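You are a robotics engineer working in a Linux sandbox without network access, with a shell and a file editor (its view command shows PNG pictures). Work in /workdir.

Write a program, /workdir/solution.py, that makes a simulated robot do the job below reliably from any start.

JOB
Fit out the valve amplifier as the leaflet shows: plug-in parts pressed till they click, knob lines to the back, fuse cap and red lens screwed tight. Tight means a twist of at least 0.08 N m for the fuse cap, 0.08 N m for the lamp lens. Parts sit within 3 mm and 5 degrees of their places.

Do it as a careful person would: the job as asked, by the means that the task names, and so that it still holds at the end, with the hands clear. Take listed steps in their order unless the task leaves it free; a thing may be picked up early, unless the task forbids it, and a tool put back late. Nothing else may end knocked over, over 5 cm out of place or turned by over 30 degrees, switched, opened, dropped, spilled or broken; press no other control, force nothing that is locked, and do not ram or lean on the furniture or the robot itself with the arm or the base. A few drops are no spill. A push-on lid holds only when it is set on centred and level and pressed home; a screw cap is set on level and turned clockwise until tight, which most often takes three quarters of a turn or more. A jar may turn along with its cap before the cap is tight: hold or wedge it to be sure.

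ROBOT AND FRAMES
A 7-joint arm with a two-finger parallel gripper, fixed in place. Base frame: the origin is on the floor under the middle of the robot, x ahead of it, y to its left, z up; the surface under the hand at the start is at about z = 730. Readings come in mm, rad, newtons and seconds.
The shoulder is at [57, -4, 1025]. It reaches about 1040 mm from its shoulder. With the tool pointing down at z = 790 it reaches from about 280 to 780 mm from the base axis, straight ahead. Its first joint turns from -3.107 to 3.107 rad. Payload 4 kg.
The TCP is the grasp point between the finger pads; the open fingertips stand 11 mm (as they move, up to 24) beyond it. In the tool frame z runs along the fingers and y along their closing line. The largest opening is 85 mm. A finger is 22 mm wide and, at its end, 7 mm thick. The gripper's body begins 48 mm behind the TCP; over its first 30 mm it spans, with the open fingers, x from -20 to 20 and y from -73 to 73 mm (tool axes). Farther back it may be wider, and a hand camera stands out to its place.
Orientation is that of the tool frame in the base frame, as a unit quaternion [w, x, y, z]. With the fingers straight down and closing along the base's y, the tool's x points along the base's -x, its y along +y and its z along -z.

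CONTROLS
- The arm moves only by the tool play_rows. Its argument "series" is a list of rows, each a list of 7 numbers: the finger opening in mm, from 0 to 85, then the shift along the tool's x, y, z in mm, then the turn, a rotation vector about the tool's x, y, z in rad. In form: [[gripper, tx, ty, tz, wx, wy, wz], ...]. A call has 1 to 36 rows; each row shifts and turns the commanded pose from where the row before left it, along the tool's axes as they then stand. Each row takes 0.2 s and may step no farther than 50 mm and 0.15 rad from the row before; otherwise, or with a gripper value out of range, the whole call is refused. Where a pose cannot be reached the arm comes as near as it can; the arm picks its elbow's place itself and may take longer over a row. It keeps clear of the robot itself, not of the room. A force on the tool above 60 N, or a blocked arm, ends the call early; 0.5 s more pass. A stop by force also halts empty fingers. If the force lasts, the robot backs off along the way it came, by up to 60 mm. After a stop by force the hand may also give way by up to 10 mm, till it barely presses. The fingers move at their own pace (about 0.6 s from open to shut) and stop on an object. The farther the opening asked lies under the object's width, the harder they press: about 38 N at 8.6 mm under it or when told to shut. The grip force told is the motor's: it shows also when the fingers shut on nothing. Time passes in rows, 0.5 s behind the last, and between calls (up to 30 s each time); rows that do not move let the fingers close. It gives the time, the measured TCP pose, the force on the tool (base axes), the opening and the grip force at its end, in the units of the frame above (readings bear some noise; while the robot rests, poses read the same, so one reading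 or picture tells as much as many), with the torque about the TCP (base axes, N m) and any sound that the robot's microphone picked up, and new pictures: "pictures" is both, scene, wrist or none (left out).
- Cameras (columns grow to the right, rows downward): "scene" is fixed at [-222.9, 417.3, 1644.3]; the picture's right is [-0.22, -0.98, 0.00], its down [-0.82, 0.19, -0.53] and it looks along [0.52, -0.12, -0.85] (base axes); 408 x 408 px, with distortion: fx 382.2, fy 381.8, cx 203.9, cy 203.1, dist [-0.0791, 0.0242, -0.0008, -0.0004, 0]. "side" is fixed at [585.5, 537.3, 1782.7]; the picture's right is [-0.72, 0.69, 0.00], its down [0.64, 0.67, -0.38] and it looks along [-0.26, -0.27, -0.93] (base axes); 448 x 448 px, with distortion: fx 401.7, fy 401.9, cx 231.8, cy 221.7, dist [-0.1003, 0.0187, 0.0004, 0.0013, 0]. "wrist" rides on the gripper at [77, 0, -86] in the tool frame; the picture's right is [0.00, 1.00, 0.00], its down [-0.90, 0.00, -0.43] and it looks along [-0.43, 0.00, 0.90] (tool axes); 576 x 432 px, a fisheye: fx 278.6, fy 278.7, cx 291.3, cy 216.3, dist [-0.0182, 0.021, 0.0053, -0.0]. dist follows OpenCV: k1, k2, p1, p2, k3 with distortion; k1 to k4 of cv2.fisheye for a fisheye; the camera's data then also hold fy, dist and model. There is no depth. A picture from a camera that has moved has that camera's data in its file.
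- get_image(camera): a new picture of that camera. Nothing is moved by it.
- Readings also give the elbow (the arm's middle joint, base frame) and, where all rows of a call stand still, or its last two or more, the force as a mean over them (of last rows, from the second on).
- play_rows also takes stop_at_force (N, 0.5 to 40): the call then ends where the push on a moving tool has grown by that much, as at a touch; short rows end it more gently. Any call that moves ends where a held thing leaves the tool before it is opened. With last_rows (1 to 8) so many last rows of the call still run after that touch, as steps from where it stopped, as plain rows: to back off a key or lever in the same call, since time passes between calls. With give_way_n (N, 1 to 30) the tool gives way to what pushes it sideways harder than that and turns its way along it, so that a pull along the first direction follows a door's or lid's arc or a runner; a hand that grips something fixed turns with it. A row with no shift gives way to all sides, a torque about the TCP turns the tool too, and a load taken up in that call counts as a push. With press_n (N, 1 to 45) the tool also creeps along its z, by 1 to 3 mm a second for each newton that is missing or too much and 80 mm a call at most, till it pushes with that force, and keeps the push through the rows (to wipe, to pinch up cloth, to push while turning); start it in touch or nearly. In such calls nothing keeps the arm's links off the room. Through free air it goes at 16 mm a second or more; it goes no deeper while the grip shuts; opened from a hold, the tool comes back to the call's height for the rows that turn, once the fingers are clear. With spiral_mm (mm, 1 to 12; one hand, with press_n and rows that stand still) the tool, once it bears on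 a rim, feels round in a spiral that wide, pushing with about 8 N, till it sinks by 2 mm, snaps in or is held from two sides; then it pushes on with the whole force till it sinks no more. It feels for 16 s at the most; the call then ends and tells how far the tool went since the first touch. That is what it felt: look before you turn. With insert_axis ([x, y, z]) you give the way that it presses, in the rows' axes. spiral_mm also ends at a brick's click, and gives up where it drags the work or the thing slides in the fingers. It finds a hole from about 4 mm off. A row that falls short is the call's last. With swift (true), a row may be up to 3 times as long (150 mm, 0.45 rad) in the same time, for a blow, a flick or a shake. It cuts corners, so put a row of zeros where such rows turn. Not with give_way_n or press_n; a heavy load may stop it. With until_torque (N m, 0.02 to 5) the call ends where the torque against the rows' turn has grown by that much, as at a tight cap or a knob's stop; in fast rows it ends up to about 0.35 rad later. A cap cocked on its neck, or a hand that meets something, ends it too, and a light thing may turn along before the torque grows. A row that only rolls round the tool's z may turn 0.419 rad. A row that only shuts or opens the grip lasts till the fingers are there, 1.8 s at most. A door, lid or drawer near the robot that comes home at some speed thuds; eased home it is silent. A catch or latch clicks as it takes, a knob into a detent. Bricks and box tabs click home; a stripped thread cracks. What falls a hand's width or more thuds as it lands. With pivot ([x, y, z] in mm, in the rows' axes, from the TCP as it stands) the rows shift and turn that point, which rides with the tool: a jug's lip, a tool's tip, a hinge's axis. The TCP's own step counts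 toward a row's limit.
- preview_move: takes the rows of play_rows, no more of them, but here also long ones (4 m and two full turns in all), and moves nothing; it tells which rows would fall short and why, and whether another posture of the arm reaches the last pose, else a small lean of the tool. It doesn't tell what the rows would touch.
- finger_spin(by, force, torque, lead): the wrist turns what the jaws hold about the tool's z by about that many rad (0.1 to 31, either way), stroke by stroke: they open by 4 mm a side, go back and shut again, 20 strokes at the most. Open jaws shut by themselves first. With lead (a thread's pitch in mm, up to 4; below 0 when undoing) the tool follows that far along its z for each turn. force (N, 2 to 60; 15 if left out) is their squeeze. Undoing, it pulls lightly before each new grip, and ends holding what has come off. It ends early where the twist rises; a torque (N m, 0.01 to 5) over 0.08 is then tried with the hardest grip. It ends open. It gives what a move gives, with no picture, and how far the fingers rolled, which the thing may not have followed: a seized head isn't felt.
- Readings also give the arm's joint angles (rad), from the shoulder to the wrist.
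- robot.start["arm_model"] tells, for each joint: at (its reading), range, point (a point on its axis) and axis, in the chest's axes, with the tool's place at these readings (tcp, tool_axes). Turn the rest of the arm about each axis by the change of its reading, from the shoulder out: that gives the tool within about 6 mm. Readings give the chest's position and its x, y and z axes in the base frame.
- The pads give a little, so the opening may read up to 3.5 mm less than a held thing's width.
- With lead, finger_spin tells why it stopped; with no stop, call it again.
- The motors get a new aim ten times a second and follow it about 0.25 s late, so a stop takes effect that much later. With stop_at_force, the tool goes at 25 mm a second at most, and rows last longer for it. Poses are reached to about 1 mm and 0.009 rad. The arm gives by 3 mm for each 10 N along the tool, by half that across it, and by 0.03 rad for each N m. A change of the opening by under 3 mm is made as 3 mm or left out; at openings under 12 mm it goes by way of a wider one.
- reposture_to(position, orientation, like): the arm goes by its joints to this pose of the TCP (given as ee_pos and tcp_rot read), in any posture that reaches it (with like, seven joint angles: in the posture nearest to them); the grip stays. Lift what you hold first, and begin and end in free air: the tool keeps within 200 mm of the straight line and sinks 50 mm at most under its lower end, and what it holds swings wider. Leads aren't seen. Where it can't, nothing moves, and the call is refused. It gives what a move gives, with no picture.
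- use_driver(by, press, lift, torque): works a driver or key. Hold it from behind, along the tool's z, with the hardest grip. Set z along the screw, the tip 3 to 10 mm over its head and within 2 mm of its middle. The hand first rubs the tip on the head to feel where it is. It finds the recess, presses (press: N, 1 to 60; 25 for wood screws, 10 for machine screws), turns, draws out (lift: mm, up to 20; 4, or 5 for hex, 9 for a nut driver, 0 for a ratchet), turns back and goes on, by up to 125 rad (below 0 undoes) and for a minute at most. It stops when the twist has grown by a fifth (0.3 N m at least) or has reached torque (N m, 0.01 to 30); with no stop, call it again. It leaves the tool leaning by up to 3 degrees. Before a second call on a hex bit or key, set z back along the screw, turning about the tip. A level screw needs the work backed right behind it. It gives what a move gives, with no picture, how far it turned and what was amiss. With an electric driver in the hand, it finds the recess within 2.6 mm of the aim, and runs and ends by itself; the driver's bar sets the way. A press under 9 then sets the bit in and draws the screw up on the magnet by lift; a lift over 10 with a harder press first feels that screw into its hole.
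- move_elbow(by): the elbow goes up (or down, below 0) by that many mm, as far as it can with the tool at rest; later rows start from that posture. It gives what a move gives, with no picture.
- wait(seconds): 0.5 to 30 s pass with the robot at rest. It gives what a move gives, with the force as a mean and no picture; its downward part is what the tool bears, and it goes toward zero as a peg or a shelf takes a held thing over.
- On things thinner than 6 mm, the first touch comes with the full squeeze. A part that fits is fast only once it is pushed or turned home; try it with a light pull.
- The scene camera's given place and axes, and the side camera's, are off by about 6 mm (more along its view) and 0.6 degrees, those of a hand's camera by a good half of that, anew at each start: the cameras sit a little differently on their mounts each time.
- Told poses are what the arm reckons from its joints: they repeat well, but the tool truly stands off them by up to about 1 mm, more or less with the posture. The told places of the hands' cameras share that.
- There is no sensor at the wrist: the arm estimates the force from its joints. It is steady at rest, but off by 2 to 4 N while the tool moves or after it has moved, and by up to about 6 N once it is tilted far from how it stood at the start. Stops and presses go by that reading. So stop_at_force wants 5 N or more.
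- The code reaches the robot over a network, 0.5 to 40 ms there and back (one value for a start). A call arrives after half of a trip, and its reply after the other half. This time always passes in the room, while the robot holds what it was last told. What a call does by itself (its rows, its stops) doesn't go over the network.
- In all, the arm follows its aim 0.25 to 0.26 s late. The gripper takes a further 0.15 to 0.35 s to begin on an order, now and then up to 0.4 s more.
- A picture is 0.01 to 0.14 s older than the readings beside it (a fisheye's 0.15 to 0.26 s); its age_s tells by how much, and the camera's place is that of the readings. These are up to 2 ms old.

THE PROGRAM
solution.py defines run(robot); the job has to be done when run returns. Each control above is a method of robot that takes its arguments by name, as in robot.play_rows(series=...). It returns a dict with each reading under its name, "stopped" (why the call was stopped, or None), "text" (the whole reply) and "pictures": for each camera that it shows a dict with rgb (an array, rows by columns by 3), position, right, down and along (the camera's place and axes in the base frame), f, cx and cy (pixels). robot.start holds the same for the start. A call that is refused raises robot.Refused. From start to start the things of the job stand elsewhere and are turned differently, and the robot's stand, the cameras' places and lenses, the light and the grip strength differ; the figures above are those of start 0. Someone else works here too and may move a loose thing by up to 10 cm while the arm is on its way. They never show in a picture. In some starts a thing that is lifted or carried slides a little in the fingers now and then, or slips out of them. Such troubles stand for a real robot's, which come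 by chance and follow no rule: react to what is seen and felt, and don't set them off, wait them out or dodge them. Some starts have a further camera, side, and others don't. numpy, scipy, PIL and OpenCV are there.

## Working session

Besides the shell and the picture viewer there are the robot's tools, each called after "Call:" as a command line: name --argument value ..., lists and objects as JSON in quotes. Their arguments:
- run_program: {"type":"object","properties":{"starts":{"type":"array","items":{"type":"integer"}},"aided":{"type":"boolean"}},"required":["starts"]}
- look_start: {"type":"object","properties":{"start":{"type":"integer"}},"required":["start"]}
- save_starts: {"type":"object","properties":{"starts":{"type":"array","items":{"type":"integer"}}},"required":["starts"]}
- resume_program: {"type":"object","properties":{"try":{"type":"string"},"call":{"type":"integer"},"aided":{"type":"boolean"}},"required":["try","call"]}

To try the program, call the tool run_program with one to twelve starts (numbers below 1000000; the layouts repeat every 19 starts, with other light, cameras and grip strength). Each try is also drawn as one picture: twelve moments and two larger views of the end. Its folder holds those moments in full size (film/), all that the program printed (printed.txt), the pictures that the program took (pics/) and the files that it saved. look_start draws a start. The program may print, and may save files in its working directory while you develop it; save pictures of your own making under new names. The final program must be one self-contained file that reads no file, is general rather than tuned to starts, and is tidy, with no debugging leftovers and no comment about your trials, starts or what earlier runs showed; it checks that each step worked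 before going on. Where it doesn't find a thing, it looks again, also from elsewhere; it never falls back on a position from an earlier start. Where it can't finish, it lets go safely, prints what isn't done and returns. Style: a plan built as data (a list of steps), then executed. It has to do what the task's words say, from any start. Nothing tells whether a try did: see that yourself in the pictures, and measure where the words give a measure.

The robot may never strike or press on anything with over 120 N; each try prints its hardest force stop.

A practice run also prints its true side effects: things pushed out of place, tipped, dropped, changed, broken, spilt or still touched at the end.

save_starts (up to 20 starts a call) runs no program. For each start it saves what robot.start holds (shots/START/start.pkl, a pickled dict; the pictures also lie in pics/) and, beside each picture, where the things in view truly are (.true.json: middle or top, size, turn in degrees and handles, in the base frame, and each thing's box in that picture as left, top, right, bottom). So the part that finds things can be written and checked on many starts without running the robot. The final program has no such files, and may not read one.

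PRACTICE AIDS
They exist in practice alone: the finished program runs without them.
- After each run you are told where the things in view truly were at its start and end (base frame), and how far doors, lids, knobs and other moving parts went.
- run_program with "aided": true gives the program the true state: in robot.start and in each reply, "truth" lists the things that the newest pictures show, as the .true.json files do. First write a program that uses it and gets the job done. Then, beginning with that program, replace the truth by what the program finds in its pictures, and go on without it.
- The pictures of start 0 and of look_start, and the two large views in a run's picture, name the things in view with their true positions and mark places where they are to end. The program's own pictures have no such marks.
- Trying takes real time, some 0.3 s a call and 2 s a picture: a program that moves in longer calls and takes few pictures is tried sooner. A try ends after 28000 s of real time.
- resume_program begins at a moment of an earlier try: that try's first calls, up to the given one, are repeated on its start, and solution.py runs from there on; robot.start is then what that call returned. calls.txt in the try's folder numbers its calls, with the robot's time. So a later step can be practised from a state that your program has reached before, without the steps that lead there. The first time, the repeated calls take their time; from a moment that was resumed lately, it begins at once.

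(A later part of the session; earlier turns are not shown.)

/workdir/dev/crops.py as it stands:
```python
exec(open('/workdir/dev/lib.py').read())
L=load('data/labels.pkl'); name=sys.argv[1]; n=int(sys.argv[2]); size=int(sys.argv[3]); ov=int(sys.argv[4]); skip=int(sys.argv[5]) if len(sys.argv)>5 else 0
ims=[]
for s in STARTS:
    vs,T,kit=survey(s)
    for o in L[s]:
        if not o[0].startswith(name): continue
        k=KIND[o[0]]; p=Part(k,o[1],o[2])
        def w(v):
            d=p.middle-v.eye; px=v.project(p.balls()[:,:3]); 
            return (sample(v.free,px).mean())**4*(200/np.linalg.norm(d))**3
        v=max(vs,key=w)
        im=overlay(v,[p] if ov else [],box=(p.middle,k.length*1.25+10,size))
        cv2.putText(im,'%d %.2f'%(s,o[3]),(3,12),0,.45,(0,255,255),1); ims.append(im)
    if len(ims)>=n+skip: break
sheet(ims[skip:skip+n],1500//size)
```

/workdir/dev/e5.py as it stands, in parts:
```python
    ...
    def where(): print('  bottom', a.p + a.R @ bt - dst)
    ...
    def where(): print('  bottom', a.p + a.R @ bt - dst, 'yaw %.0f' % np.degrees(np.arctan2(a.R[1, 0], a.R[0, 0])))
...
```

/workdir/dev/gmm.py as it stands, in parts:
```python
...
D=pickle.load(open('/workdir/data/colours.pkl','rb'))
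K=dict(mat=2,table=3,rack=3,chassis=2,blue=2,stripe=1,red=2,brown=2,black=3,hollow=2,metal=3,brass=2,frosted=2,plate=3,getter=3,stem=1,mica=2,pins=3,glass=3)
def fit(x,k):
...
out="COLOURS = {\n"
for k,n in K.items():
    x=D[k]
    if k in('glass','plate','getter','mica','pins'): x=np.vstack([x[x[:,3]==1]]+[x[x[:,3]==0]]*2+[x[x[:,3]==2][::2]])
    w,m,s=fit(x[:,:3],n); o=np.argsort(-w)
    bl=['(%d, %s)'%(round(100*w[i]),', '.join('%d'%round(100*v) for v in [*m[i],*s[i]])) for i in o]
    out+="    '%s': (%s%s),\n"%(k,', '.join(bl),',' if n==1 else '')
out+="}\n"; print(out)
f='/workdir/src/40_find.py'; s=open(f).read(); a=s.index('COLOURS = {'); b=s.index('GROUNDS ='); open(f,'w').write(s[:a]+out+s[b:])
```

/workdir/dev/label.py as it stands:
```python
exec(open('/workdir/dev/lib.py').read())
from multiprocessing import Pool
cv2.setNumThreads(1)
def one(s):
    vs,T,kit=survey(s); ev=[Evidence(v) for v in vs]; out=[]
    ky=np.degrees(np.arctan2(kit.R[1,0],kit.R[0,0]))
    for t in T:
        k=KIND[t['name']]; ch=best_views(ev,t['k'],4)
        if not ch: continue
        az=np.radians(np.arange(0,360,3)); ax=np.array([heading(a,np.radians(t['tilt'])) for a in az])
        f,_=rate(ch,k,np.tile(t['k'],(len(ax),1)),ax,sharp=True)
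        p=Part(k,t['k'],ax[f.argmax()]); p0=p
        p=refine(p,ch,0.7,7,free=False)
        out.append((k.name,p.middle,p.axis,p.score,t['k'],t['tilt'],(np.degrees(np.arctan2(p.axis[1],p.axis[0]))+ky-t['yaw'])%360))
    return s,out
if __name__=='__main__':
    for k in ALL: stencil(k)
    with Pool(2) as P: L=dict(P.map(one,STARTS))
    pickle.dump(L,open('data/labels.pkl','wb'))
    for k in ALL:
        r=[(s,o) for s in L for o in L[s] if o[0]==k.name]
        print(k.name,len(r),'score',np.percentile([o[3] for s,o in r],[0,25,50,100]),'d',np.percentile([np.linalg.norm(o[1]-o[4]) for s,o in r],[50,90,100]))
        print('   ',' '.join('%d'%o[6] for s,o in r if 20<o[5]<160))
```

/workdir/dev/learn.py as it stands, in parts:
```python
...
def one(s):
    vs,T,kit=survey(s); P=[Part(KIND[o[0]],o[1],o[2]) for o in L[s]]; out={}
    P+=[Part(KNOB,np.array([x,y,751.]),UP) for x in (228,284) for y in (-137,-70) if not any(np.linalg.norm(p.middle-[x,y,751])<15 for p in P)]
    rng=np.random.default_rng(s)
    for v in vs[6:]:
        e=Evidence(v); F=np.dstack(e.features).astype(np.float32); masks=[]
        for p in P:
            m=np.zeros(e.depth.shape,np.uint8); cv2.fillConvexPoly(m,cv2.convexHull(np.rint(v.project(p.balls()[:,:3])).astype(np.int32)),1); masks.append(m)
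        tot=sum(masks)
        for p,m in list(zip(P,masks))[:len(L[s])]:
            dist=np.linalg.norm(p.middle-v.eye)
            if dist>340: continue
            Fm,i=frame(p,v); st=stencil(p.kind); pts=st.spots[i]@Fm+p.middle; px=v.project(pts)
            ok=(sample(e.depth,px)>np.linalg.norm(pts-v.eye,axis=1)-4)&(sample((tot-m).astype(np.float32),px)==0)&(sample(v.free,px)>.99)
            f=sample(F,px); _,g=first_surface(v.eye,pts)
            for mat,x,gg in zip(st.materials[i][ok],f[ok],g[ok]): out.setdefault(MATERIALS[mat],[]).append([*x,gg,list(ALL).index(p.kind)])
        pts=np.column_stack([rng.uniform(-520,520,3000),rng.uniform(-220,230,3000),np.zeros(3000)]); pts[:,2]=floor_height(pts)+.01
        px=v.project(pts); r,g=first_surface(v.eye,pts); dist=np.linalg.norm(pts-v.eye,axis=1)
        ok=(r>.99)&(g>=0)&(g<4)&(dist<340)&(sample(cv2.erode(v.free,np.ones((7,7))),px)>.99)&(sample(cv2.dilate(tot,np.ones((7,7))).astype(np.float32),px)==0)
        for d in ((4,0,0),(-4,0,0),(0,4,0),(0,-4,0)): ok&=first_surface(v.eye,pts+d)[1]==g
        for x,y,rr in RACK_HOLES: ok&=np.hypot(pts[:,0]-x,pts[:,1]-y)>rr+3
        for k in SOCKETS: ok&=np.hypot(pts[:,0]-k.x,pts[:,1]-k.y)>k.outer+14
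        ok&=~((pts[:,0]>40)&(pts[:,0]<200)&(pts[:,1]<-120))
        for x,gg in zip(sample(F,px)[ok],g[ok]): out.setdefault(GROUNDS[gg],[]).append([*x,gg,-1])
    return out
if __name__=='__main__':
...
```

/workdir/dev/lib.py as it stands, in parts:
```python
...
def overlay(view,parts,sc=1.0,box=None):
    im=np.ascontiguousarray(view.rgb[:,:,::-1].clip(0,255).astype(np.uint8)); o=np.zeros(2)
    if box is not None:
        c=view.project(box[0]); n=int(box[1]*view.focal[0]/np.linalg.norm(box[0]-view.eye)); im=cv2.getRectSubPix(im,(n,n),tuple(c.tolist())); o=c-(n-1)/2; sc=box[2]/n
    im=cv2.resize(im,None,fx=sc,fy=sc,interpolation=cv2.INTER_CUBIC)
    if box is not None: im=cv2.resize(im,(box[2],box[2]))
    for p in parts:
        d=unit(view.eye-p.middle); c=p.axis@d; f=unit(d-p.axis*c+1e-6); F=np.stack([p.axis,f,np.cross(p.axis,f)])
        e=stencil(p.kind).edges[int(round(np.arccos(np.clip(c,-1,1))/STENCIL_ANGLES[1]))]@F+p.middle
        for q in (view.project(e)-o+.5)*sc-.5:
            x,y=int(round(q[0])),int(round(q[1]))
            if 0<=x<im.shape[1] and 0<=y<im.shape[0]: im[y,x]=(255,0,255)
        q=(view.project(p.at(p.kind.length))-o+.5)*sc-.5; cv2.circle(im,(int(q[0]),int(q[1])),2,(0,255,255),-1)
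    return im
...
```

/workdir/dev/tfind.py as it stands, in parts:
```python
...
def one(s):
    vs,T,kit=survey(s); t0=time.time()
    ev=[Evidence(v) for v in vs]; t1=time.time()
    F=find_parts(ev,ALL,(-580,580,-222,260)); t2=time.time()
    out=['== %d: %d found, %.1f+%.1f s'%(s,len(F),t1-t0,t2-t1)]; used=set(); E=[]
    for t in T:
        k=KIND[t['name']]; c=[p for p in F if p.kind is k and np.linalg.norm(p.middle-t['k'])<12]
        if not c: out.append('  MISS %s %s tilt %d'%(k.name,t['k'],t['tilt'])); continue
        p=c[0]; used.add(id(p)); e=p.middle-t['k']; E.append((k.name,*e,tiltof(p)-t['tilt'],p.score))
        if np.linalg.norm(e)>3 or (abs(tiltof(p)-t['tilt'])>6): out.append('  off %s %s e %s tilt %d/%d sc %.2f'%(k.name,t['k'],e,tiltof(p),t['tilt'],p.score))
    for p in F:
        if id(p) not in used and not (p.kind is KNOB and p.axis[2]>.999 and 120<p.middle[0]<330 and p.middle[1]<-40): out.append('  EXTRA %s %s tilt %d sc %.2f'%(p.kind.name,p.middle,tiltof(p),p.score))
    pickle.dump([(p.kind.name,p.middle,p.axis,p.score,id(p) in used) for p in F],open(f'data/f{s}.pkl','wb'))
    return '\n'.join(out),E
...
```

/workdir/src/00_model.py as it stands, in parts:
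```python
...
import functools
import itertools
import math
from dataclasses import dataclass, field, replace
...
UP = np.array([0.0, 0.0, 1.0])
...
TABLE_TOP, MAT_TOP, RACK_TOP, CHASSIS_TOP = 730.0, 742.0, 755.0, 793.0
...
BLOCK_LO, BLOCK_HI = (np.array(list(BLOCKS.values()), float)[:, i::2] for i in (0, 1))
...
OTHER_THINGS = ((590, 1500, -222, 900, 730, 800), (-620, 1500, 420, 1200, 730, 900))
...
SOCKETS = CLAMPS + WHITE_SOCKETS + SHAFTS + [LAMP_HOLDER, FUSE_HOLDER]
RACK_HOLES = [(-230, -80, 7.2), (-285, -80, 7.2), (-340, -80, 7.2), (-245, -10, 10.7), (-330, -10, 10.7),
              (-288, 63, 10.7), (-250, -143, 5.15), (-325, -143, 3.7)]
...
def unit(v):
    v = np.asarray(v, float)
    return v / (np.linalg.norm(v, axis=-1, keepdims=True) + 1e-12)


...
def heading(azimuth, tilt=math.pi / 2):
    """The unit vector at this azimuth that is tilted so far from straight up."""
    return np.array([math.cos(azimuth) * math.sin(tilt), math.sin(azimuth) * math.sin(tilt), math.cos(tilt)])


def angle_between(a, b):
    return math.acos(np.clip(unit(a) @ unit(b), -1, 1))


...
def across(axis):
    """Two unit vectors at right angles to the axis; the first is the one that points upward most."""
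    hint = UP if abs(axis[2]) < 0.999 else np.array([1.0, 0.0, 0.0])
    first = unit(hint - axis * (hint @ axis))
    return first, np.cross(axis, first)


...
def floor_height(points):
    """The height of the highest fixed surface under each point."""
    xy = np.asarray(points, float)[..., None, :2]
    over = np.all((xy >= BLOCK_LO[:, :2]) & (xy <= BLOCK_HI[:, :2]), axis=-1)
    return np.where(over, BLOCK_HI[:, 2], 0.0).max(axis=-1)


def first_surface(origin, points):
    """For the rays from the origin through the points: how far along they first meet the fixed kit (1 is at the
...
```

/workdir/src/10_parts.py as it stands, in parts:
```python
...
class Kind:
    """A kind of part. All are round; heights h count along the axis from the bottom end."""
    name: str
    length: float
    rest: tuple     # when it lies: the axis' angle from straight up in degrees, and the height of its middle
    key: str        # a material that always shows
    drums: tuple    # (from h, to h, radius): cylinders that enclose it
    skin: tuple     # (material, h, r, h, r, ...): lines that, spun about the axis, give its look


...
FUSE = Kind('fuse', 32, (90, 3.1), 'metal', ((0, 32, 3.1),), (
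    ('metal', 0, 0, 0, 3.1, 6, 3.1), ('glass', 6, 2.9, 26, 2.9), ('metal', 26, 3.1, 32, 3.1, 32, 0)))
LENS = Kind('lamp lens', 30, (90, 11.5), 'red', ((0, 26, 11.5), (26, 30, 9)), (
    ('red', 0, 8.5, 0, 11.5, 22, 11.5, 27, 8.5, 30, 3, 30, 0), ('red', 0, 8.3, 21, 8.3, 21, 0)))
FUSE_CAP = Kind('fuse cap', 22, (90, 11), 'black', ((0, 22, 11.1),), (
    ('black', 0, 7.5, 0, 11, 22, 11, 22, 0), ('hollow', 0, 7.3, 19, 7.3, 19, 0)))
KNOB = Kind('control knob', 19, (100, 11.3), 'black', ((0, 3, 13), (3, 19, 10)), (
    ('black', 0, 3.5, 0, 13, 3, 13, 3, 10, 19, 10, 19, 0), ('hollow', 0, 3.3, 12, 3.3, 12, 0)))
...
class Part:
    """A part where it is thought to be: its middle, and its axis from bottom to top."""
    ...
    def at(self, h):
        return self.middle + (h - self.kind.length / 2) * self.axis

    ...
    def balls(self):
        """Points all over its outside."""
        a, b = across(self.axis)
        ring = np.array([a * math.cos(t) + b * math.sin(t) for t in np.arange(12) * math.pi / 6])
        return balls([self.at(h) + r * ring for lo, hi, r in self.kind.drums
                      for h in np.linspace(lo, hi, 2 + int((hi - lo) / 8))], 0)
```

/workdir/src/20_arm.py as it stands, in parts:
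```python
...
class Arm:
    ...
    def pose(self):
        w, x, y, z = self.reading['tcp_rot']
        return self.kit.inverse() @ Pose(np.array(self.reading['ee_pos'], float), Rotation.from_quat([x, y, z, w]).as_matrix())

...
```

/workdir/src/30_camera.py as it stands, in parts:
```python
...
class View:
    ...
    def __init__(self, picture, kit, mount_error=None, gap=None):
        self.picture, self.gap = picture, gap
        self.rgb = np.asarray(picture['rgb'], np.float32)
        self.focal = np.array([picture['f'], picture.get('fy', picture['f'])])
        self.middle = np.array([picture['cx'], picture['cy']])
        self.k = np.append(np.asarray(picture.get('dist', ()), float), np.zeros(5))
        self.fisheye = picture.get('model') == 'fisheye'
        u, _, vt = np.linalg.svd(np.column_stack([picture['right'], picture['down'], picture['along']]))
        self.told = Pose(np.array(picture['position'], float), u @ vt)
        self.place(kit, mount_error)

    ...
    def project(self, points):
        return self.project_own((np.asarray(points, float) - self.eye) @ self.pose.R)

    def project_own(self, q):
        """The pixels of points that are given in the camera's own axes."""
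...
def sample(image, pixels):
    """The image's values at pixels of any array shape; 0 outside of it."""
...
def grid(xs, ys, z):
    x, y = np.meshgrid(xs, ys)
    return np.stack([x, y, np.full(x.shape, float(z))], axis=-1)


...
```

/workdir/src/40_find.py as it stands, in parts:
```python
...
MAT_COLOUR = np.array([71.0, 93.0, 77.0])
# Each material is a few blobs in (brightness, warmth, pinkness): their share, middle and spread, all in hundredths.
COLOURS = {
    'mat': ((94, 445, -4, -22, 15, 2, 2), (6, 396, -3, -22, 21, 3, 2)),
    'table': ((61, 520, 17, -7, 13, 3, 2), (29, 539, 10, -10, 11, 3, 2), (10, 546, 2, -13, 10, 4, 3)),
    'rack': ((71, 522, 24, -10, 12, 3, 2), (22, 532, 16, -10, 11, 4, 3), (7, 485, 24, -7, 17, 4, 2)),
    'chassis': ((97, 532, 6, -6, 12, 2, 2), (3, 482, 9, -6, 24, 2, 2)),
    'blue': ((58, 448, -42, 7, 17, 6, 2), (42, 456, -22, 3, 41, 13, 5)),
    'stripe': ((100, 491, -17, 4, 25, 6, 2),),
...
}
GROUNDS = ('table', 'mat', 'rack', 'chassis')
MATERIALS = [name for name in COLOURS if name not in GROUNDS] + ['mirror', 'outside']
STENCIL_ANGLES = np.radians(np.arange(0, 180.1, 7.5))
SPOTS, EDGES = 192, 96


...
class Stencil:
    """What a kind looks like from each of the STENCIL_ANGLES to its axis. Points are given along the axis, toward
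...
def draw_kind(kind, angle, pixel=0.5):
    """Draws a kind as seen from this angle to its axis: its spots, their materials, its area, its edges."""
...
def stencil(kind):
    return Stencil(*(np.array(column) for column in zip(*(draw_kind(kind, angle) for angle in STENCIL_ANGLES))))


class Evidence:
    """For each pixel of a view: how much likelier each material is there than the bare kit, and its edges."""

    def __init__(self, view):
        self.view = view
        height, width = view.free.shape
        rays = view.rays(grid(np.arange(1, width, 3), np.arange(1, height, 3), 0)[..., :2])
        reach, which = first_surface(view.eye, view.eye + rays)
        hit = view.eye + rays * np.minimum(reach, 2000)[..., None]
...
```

View /workdir/v/a.png

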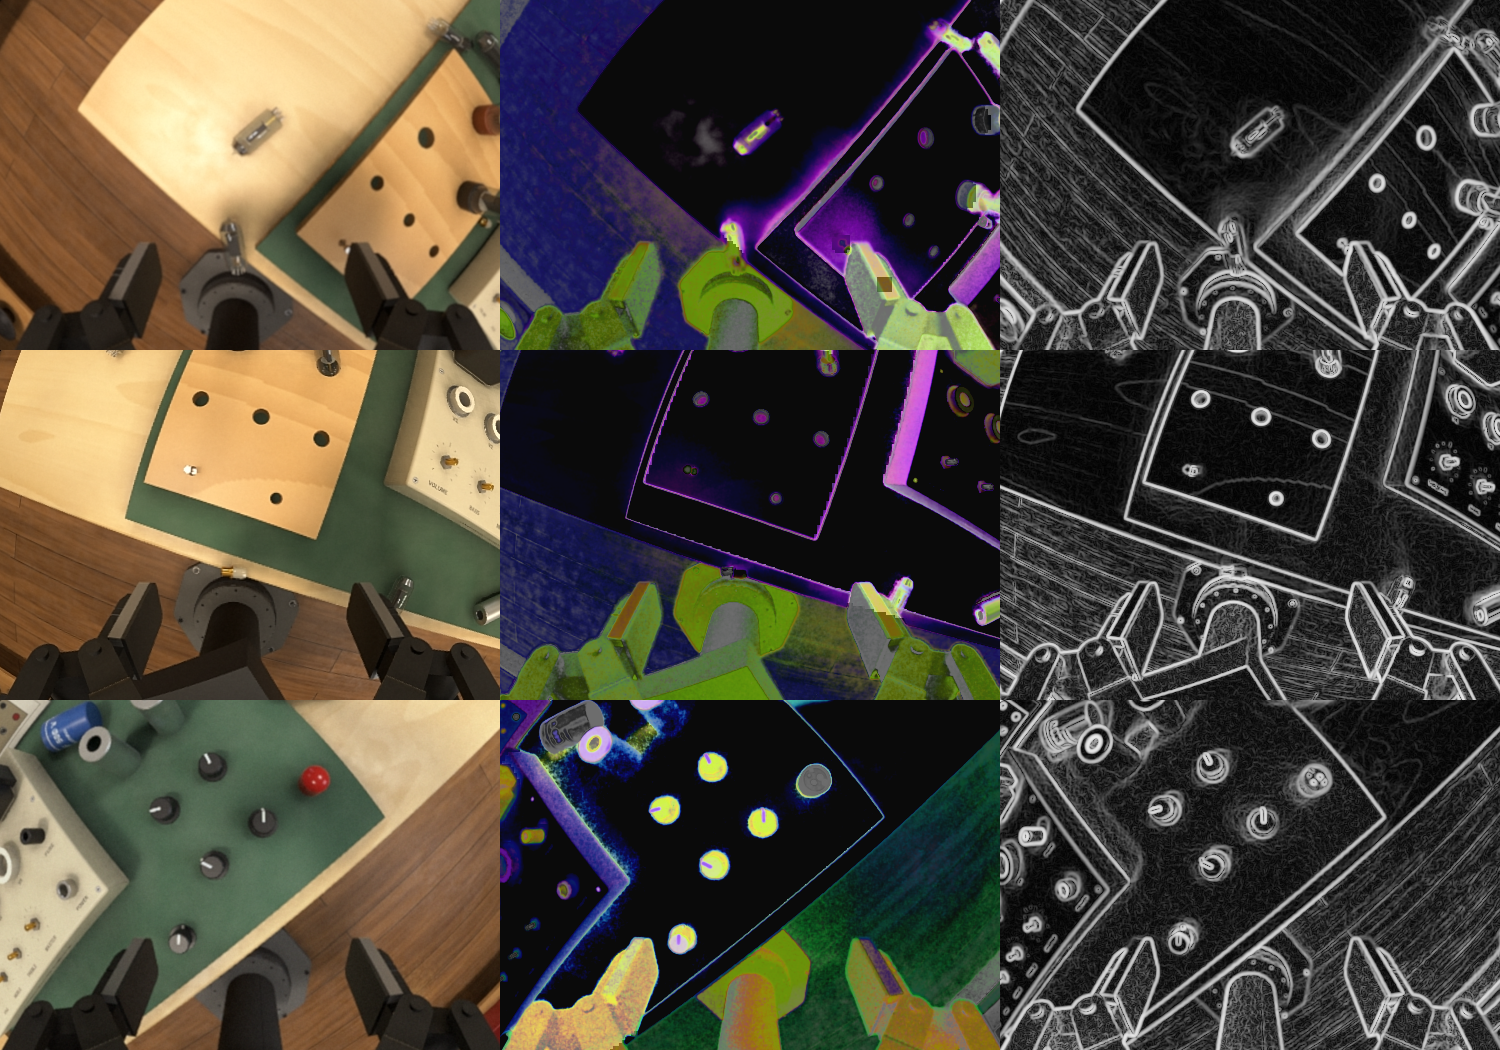

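```bash
cd /workdir && export OMP_NUM_THREADS=1 && python - <<'E'
f='/workdir/src/40_find.py'; s=open(f).read()
a=s.index('class Evidence:')
s=s[:a]+'''def surfaces_seen(view):
    """For each pixel: how far away the fixed kit is, and which of the GROUNDS shows there (-1 for anything else)."""
    height, width = view.free.shape
    rays = view.rays(grid(np.arange(0.5, width, 2), np.arange(0.5, height, 2), 0)[..., :2])
    reach, which = first_surface(view.eye, view.eye + rays)
    reach = np.minimum(reach, 2000)
    hit = view.eye + rays * reach[..., None]
    ground = np.where((which < 4) & (hit[..., 0] < OTHER_THINGS[0][0]), which, -1)
    side = hit[..., 2] < BLOCK_HI[np.clip(which, 0, 3), 2] - 0.01
    ground = np.where(side & (ground >= 0), np.array([-1, 1, 4, 5])[np.clip(which, 0, 3)], ground)
    for x, y, radius in RACK_HOLES:
        ground[(which == 2) & (np.hypot(hit[..., 0] - x, hit[..., 1] - y) < radius)] = 6
    for s in SOCKETS:
        for z in (CHASSIS_TOP, (CHASSIS_TOP + s.rim) / 2, s.rim):
            toward = np.array([s.x, s.y, z]) - view.eye
            ground[rays @ toward > math.sqrt(max(toward @ toward - (s.outer + 4) ** 2, 0))] = -1
    reach = cv2.dilate(reach.astype(np.float32), np.ones((3, 3)))
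    return [cv2.resize(image.astype(np.float32), (width, height), interpolation=cv2.INTER_NEAREST) for image in (reach, ground)]


class Evidence:
    """For each pixel of a view: how much likelier each material is there than the bare kit, and its edges."""

    def __init__(self, view):
        self.view = view
        depth, ground = surfaces_seen(view)
        self.depth = depth * (view.free > 0)
        self.colour = np.log(cv2.GaussianBlur(view.rgb, (0, 0), 0.6) * self.balance(view, ground) + 6)
        r, g, b = np.moveaxis(100 * self.colour, -1, 0)
        self.features = features = [(r + g + b) / 3, (r - b) / 2, (r + b) / 2 - g]

        def blob_density(share, *shape):
            t = 1 / (1 + sum(((f - m) / s) ** 2 for f, m, s in zip(features, shape, shape[3:])) / 10)
            return 1e4 * share / math.prod(shape[3:]) * (t * t * t) ** 2

        density = {name: sum(blob_density(*blob) for blob in blobs) for name, blobs in COLOURS.items()}
        anything = sum(density.values()) / len(density)
        shows = [cv2.dilate((ground == i).astype(np.uint8), np.ones((4, 4), np.uint8)) for i in range(-1, len(GROUNDS))]
        bare = np.maximum.reduce([1.5 * anything * shows[0]] + [density[name] * mask for name, mask in zip(GROUNDS, shows[1:])])
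        density['mirror'] = 0.6 * bare + 0.5 * density['metal']
        density['metal'] = density['metal'] + 0.15 * bare
        bare = bare + anything * np.where(sum(shows) > 1, 0.8, 0.15).astype(np.float32) + 3
        odds = [np.log((density[name] + 3) / bare).clip(-3, 4) / 3 for name in MATERIALS[:-1]]
        self.foreground = np.maximum.reduce(odds) * view.free
        self.odds = np.stack(odds + [0.25 - 0.7 * np.maximum(self.foreground, 0)]).astype(np.float32)
        dx, dy = (cv2.Sobel(self.colour, cv2.CV_32F, *order, scale=1 / 8) for order in ((1, 0), (0, 1)))
        self.tensor = np.dstack([(dx * dx).mean(axis=2), (dx * dy).mean(axis=2), (dy * dy).mean(axis=2)])

    @staticmethod
    def balance(view, ground):
        """Gains that give the mat, or else the chassis or table, its usual colour."""
        for block, usual in ((1, MAT_COLOUR), (3, [207, 209, 183]), (0, [213, 200, 157])):
            pixels = view.rgb[(ground == block) & (view.free > 0)]
            if len(pixels) > 3000:
                return (usual / np.median(pixels[::5], axis=0)).astype(np.float32)
        return np.ones(3, np.float32)

    def explain(self, part):
        """Takes away the evidence that this part accounts for."""
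        mask = np.zeros(self.depth.shape, np.uint8)
        cv2.fillConvexPoly(mask, cv2.convexHull(np.rint(self.view.project(part.balls()[:, :3])).astype(np.int32)), 1)
        mask = cv2.dilate(mask, np.ones((3, 3), np.uint8)) > 0
        self.odds[:-1, mask] = np.minimum(self.odds[:-1, mask], 0)
        self.odds[-1, mask] = self.foreground[mask] = 0
        self.tensor[mask] *= 0.05

    def worth(self, points):
        """How well this view shows these places."""
        distance = np.linalg.norm(points - self.view.eye, axis=-1)
        return (sample(self.depth, self.view.project(points)) > distance - 3) * (200 / distance) ** 3

    def rate(self, kind, middles, axes, stride=1, sharp=True, like=None):
        """For many poses of a kind: how well each fits the picture, what share of it shows, and its area. If a
        pose is given that they are all like, they share its stencil."""
        view, shape = self.view, stencil(kind)
        toward = view.eye - middles
        distance = np.linalg.norm(toward, axis=1, keepdims=True)
        cosine = np.clip((axes * toward).sum(axis=1) / distance[:, 0], -1, 1)
        front = unit(toward / distance - axes * cosine[:, None] + 1e-6)
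        frames = (np.stack([axes, front, np.cross(axes, front)], axis=1) @ view.pose.R).astype(np.float32)
        centre = (-toward @ view.pose.R)[:, None].astype(np.float32)
        angle = np.arccos(cosine) if like is None else np.full(len(axes), angle_between(like.axis, view.eye - like.middle))
        index = np.rint(angle / STENCIL_ANGLES[1]).astype(int)

        def seen(points):
            own = points[index] @ frames + centre
            pixels = view.project_own(own)
            column = np.clip(pixels[..., 0] + 0.5, 0, self.depth.shape[1] - 1).astype(np.int32)
            row = np.clip(pixels[..., 1] + 0.5, 0, self.depth.shape[0] - 1).astype(np.int32)
            inside = (row > 0) & (row < self.depth.shape[0] - 1) & (column > 0) & (column < self.depth.shape[1] - 1)
            return pixels, row, column, inside & (self.depth[row, column] > np.sqrt((own * own).sum(axis=-1)) - 4)

        _, row, column, shown = seen(shape.spots[:, ::stride])
        fit = (self.odds[shape.materials[index, ::stride], row, column] * shown).mean(axis=1)
        if sharp:
            pixels, _, _, edge_shown = seen(shape.edges)
            x, y = np.moveaxis(unit(seen(shape.edges + shape.tangents)[0] - pixels), -1, 0)
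            xx, xy, yy = np.moveaxis(sample(self.tensor, pixels), -1, 0)
            strength = np.sqrt(np.maximum((xx - yy) * (y * y - x * x) - 4 * xy * x * y, 0))
            fit = fit + ((strength / (strength + 0.08) - 0.15) * edge_shown).mean(axis=1)
        return fit, shown.mean(axis=1), shape.area[index]


def best_views(evidences, point, count):
    """The views that show this place best, each with its weight."""
    worth = np.array([e.worth(point[None])[0] for e in evidences])
    order = [i for i in np.argsort(-worth)[:count] if worth[i] > 0.2 * worth.max()]
    return [(evidences[i], math.sqrt(worth[i])) for i in order]


def rate(chosen, kind, middles, axes, **options):
    """The fit of many poses over the chosen views, and the area that each accounts for."""
    total, shown, area = 0, 0, 0
    for evidence, weight in chosen:
        fit, share, size = evidence.rate(kind, middles, axes, **options)
        total, shown, area = total + weight * size * fit, shown + weight * size * np.maximum(share, 0.6), area + weight * size * share
    return total / shown, area / sum(weight for _, weight in chosen)


@functools.lru_cache(maxsize=None)
def floor_map():
    places = grid(np.arange(-700.0, 700), np.arange(-300.0, 400), 0)
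    height = cv2.erode(np.maximum(floor_height(places), TABLE_TOP), np.ones((3, 3)))
    for x, y, radius in RACK_HOLES:
        height[np.hypot(places[..., 0] - x, places[..., 1] - y) < radius + 1.5] = MAT_TOP
    return height


def hover(kind, middles, axes):
    """How far poses of a kind are above the surfaces that would bear them (below 0: sunk into them)."""
    points = Part(kind, np.zeros(3), UP).balls()[::2, :3]
    side = unit(np.cross(axes, UP) + [1e-6, 0, 0])
    points = points @ np.stack([np.cross(side, axes), side, axes], axis=1) + middles[:, None]
    column, row = (np.clip(points[..., i] + low + 0.5, 0, size - 1).astype(int) for i, low, size in ((0, 700, 1400), (1, 300, 700)))
    return (points[..., 2] - floor_map()[row, column]).min(axis=1)


def refine(part, chosen, spread, rounds, freedom=(1, 1, 1, 1, 1), borne=True, count=48):
    """Moves the part to where it fits the views best. Its freedom is in x, y, z, tilt and azimuth. A part that is
    borne has to touch the ground."""
    random = np.random.default_rng(1)
    start, lever = part, max(part.kind.length / 2.5, 8)
    basis, mask = np.array(across(part.axis)), np.array(freedom, float)
    mean, root = np.zeros(5), np.diag(mask * spread)

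    def score(values):
        middles, axes = start.middle + values[:, :3], unit(start.axis + values[:, 3:] @ basis / lever)
        fit, _ = rate(chosen, part.kind, middles, axes, like=part)
        if borne:
            fit = fit - 0.4 * np.tanh(np.maximum(np.abs(hover(part.kind, middles, axes)) - 1, 0) / 8)
        return fit, middles, axes

    for _ in range(rounds):
        noise = random.standard_normal((count // 2, 5))
        values = mean + np.vstack([noise, -noise]) @ root.T
        elite = values[np.argsort(-score(values)[0])[:count // 5]]
        scatter = (elite - mean).T @ (elite - mean) / len(elite)
        root = np.linalg.cholesky(0.6 * scatter + 0.3 * root @ root.T + 1e-9 * np.eye(5)) * mask[:, None]
        mean = elite.mean(axis=0)
        (fit,), (middle,), (axis,) = score(mean[None])
        part = replace(part, middle=middle, axis=axis, score=float(fit))
    return part


def rack_places(kind):
    """The poses in which this kind stands in the holes of the rack that are made for it."""
    sunk = min(RACK_TOP - MAT_TOP, kind.drums[0][1])
    return [Part(kind, np.array([x, y, RACK_TOP - sunk + kind.length / 2]), UP)
            for x, y, radius in RACK_HOLES if 0.3 < radius - kind.drums[0][2] < 1.2 and (kind is FUSE or len(kind.drums) > 2)]


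def at_rest(part):
    """The nearest pose in which the part lies flat or stands, if there is one close by."""
    kind, standing = part.kind, abs(part.axis[2]) > 0.7
    axis = UP * np.sign(part.axis[2]) if standing else heading(math.atan2(part.axis[1], part.axis[0]), math.radians(kind.rest[0]))
    height = kind.length / 2 if standing else kind.rest[1]
    middle = part.middle * [1, 1, 0] + UP * (height + min(BLOCK_HI[:4, 2], key=lambda z: abs(z + height - part.middle[2])))
    if angle_between(axis, part.axis) < 0.45 and abs(middle[2] - part.middle[2]) < 7:
        return replace(part, middle=middle, axis=axis)
    return None


def knob_line(part, chosen):
    """The azimuth of the white line on top of an upright part, and how much brighter it is than the rest."""
    angles = np.radians(np.arange(0, 360, 2))
    spokes = part.at(part.kind.length) + np.array([heading(a) for a in angles])[:, None] * np.arange(4, 8.6, 0.5)[:, None]
    profile = sum(weight * sample(e.colour, e.view.project(spokes)).mean(axis=(1, 2)) for e, weight in chosen)
    profile = (profile - np.median(profile)) / sum(weight for _, weight in chosen)
    bright = np.maximum(profile - 0.5 * profile.max(), 0) * (np.cos(angles - angles[profile.argmax()]) > 0.7)
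    return math.atan2(bright @ np.sin(angles), bright @ np.cos(angles)), float(profile.max())


def settle(part, evidences):
    """The part's exact pose: in the rack or resting flat if the views allow that, else leaning."""
    chosen = best_views(evidences, part.middle, 5)
    if not chosen:
        return replace(part, score=0.0)
    free = refine(part, chosen, 1.5, 8)
    options = [(free, 0.0)]
    flat = at_rest(free)
    if flat:
        bonus = 0.03 if flat.axis[2] < -0.9 else 0.08
        options.append((refine(flat, chosen, 0.8, 5, (1, 1, 0, 0, abs(flat.axis[2]) < 0.9), count=30), bonus))
    for racked in rack_places(part.kind):
        if np.linalg.norm(racked.middle - part.middle) < 10:
            options.append((refine(racked, chosen, 0.4, 4, (1, 1, 0, 0, 0), count=30), 0.4 if part.kind is FUSE else 0.2))
    best, bonus = max(options, key=lambda option: option[0].score + option[1])
    if best.kind in (KNOB, FUSE_CAP) and best.axis[2] > 0.9:
        lined = np.clip((knob_line(best, chosen)[1] - 0.35) / 0.15, -1, 1)
        bonus += 0.2 * lined if best.kind is KNOB else -0.2 * max(lined, 0)
    return replace(best, score=best.score + bonus)


def resting_poses(kind, places):
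    """The ways in which a part can rest with its middle over these places: middles [place, way] and axes [way]."""
    tilt, height = math.radians(kind.rest[0]), kind.rest[1]
    count = 24 if kind.length > 60 else 16
    axes = [heading(2 * math.pi * i / count, tilt) for i in range(count)] + [UP, -UP]
    heights = [height] * count + [kind.length / 2] * 2
    for tilt in (math.radians(35), math.radians(120)):
        axes += [heading(i * math.pi / 6, tilt) for i in range(12)]
        heights += [kind.length / 2 * abs(math.cos(tilt)) * 0.6 + height * 0.6] * 12
    middles = places[:, None] * [1, 1, 0] + UP * (np.maximum(floor_height(places), TABLE_TOP)[:, None] + np.array(heights))[..., None]
    return middles, np.array(axes)


def candidates(kind, evidences, places):
    """Rough poses near the places in which a part of this kind may be."""
    if kind.length > 60:
        places = places[np.rint(places[:, :2].sum(axis=1) / 4) % 2 == 0]
    worth = np.array([e.worth(places) for e in evidences])
    worth = np.sqrt(worth * (worth >= np.sort(worth, axis=0)[-min(2, len(evidences))]))
    middles, axes = resting_poses(kind, places)
    fit = np.zeros((len(places), len(axes)))
    for evidence, weight in zip(evidences, worth):
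        use = np.flatnonzero(weight)
        if len(use):
            value = evidence.rate(kind, middles[use].reshape(-1, 3), np.tile(axes, (len(use), 1)), stride=5, sharp=False)[0]
            fit[use] += value.reshape(len(use), -1) * (weight[use] / worth[:, use].sum(axis=0))[:, None]
    fit[:, -24:] -= 0.06
    found = []
    while len(found) < 80 and fit.size and fit.max() > 0.05:
        i, j = np.unravel_index(fit.argmax(), fit.shape)
        found.append(Part(kind, middles[i, j], axes[j], fit[i, j]))
        near = np.linalg.norm(places - places[i], axis=1) < max(12, kind.length * 0.3)
        fit[np.ix_(near, axes @ axes[j] > 0.5)] = 0
        fit[near] -= 0.05
    return found


def overlaps(a, b):
    """Whether two parts would reach well into each other."""
    def core(part):
        radius = min(max(r for _, _, r in part.kind.drums), part.kind.length / 2, 15)
        return np.array([part.at(h) for h in np.linspace(radius, part.kind.length - radius, 7)]), radius
    (p, r), (q, s) = core(a), core(b)
    return np.linalg.norm(p[:, None] - q, axis=-1).min() < 0.7 * (r + s)


def find_parts(evidences, wanted, area, known=()):
    """Looks for parts within the area (x from, to, y from, to), at most as many of each kind as are wanted.
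    The known parts are those that are not looked for."""
    for evidence in evidences:
        for part in known:
            evidence.explain(part)
    places = grid(np.arange(area[0], area[1], 4.0), np.arange(area[2], area[3], 4.0), 0).reshape(-1, 3)
    places[:, 2] = np.maximum(floor_height(places), TABLE_TOP) + 9
    places = places[(places[:, 2] < CHASSIS_TOP + 20) & (places[:, 1] > BLOCK_LO[0, 1] - 8)]
    worth = np.array([e.worth(places) for e in evidences]) ** 2
    strength = np.array([sample(cv2.dilate(cv2.blur(e.foreground, (3, 3)), np.ones((5, 5), np.uint8)), e.view.project(places)) for e in evidences])
    places = places[(worth * strength).sum(axis=0) > 0.5 * worth.sum(axis=0)]
    wanted, found, queue, order = dict(wanted), [], [], itertools.count()

    def enter(part, stage, hope):
        """Queues a pose by how much of the pictures it may yet account for."""
        chosen = best_views(evidences, part.middle, 5)
        if chosen:
            (fit,), (size,) = rate(chosen, part.kind, part.middle[None], part.axis[None])
            score = part.score if stage == 2 else fit + hope
            if score > LEAST_SCORE:
                heapq.heappush(queue, (-(score - 0.3) * size ** 0.7, next(order), stage, len(found), part, hope))

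    for kind in [kind for kind, count in wanted.items() if count]:
        for part in candidates(kind, evidences, places) if len(places) else ():
            enter(part, 0, 0.4)
        for part in rack_places(kind):
            if area[0] < part.middle[0] < area[1] and area[2] < part.middle[1] < area[3]:
                enter(part, 1, 0.5)
    while queue:
        _, _, stage, seen, part, hope = heapq.heappop(queue)
        if not wanted[part.kind] or any(overlaps(part, other) for other in (*found, *known)):
            continue
        if any(np.linalg.norm(other.middle - part.middle) < 90 for other in found[seen:]):
            enter(part, min(stage, 1), hope)
        elif stage == 0:
            enter(refine(part, best_views(evidences, part.middle, 3), 2.5, 5, count=36), 1, 0.3)
        elif stage == 1:
            enter(settle(part, evidences), 2, hope)
        else:
            found.append(part)
            wanted[part.kind] -= 1
            for evidence in evidences:
                evidence.explain(part)
    return found
'''
s=s.replace("GROUNDS = ('table', 'mat', 'rack', 'chassis')","GROUNDS = ('table', 'mat', 'rack', 'chassis', 'rack side', 'chassis side', 'hole')")
s=s.replace("SPOTS, EDGES = 192, 96","SPOTS, EDGES = 192, 96\nLEAST_SCORE = 0.55")
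s=s.replace("return Stencil(*(np.array(column) for column in zip(*(draw_kind(kind, angle) for angle in STENCIL_ANGLES))))","columns = [np.array(column) for column in zip(*(draw_kind(kind, angle) for angle in STENCIL_ANGLES))]\n    return Stencil(*(column if column.dtype.kind == 'i' else column.astype(np.float32) for column in columns))")
s=s.replace("COLOURS = {\n","COLOURS = {\n    'rack side': ((100, 400, 30, -5, 40, 8, 5),),\n    'chassis side': ((100, 450, 7, -10, 40, 5, 5),),\n    'hole': ((100, 350, 15, -10, 40, 10, 8),),\n    'dark red': ((100, 350, 55, 40, 30, 15, 15),),\n")
open(f,'w').write(s)
f='/workdir/src/10_parts.py'; s=open(f).read()
s=s.replace("('red', 0, 8.3","('dark red', 0, 8.3")
s=re.sub(r"(Kind\('[a-z ]+', \d+, \([\d., ]+\)), '[a-z]+',",r"\1,",s) if (re:=__import__('re')) else s
s=s.replace("    key: str        # a material that always shows\n","")
open(f,'w').write(s)
f='/workdir/src/00_model.py'; s=open(f).read()
s=s.replace("import itertools\n","import heapq\nimport itertools\n"); open(f,'w').write(s)
f='/workdir/src/30_camera.py'; s=open(f).read()
s=s.replace("self.focal = np.array([picture['f'], picture.get('fy', picture['f'])])","self.focal = np.array([picture['f'], picture.get('fy', picture['f'])], np.float32)")
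s=s.replace("self.middle = np.array([picture['cx'], picture['cy']])","self.middle = np.array([picture['cx'], picture['cy']], np.float32)")
s=s.replace("self.k = np.append(np.asarray(picture.get('dist', ()), float), np.zeros(5))","self.k = [float(k) for k in picture.get('dist', ())] + [0.0] * 4")
open(f,'w').write(s)
f='/workdir/dev/learn.py'; s=open(f).read()
a=s.index("        pts=np.column_stack([rng"); b=s.index("    return out")
s=s[:a]+'''        dep,gr=surfaces_seen(v); ok0=(dep<360)&(cv2.erode(v.free,np.ones((7,7)))>0)&(cv2.dilate(tot,np.ones((7,7)))==0)
        for i,g in enumerate(GROUNDS):
            r,c=np.nonzero(ok0&(cv2.erode((gr==i).astype(np.uint8),np.ones((3,3)))>0)); j=rng.permutation(len(r))[:len(r)//(100 if i<3 else 10)]
            for x in F[r[j],c[j]]: out.setdefault(g,[]).append([*x,i,-1])
'''+s[b:]
s=s.replace("F=np.dstack(e.features).astype(np.float32)","F=np.dstack(e.features).astype(np.float32)/100")
open(f,'w').write(s)
f='/workdir/dev/gmm.py'; s=open(f).read()
s=s.replace("chassis=2,","chassis=2,**{'rack side':2,'chassis side':2},hole=2,").replace('out+="}\\n"; print(out)','out+="    \'dark red\': ((100, 350, 55, 40, 30, 15, 15),),\\n}\\n"')
open(f,'w').write(s)
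f='/workdir/dev/label.py'; s=open(f).read()
s=s.replace("p=refine(p,ch,0.7,7,free=False)","p=refine(p,ch,0.7,7,(1,1,0,0,20<t['tilt']<160),borne=False)").replace("        print('   '","        if len(sys.argv)>1: print('   '")
open(f,'w').write(s)
f='/workdir/dev/tfind.py'; s=open(f).read()
s=s.replace("(-580,580,-222,260)","(-580,580,-232,260)").replace("120<p.middle[0]<330","50<p.middle[0]<330").replace("np.linalg.norm(e)>3 or","np.linalg.norm(e)>3.5 or")
open(f,'w').write(s)
E
python dev/learn.py && python dev/gmm.py && python dev/label.py && sed -n 5,30p src/40_find.py | grep -E "side|hole" ; time python dev/tfind.py 5 13 1 17
```

```text
capacitor 28 score [1.03 1.18 1.21 1.35] d [1.19 1.71 2.21]
rectifier valve 14 score [0.67 0.71 0.74 0.96] d [1.39 2.47 3.01]
power valve 28 score [0.65 0.72 0.89 1.01] d [1.16 2.07 3.06]
small valve 42 score [0.33 0.64 0.79 0.96] d [1.18 1.99 3.16]
valve shield 42 score [0.7  1.07 1.2  1.44] d [0.94 1.52 2.  ]
pilot lamp 14 score [0.53 0.74 1.07 1.15] d [1.15 1.69 1.72]
fuse 14 score [0.13 0.18 0.2  0.37] d [1.1  1.71 2.25]
lamp lens 14 score [1.02 1.09 1.13 1.23] d [0.99 2.03 2.24]
fuse cap 14 score [1.07 1.13 1.17 1.23] d [0.91 1.54 1.68]
control knob 30 score [0.89 1.06 1.08 1.23] d [1.2  1.86 2.36]
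    'rack side': ((63, 503, 23, -9, 20, 3, 2), (37, 523, 20, -10, 11, 4, 3)),
    'chassis side': ((84, 471, 9, -9, 15, 3, 2), (16, 419, 8, -14, 23, 8, 4)),
    'hole': ((65, 406, 30, -14, 25, 11, 4), (35, 412, 3, -15, 14, 4, 3)),
== 5: 20 found, 2.5+19.6 s
== 13: 19 found, 2.6+20.6 s
  MISS fuse [-324.46 -143.51  758.63] tilt 0
== 1: 19 found, 2.1+21.4 s
  MISS small valve [-452.22 -119.72  741.13] tilt 90
== 17: 19 found, 2.2+19.9 s
  MISS small valve [-252.09   -5.24  770.22] tilt 35
capacitor 8 med|e| [0.54 0.93 0.63 0.  ] score 1.11 1.25
rectifier valve 4 med|e| [0.83 0.81 0.32 0.  ] score 0.86 0.92
power valve 8 med|e| [0.8  0.47 0.18 0.  ] score 0.84 0.96
small valve 10 med|e| [0.6  0.49 0.43 0.  ] score 0.55 0.82
valve shield 12 med|e| [0.75 0.5  0.18 0.  ] score 0.76 1.14
pilot lamp 4 med|e| [0.31 0.38 0.18 0.  ] score 0.61 0.92
fuse 3 med|e| [0.62 1.1  0.14 0.  ] score 0.59 0.64
lamp lens 4 med|e| [0.72 0.95 0.18 0.  ] score 1.12 1.17
fuse cap 4 med|e| [0.45 0.61 0.18 0.  ] score 1.04 1.17
control knob 8 med|e| [0.9  1.01 0.33 0.  ] score 1.13 1.33
real	0m47.663s
user	1m29.418s
sys	0m2.628s
```

```bash
cd /workdir && export OMP_NUM_THREADS=1 && sed -i 's/im\[y,x\]=(255,0,255)/im[y:y+2,x:x+2]=(255,0,255)/' dev/lib.py && python dev/crops.py small 42 185 1
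```

```text
(no output)
```

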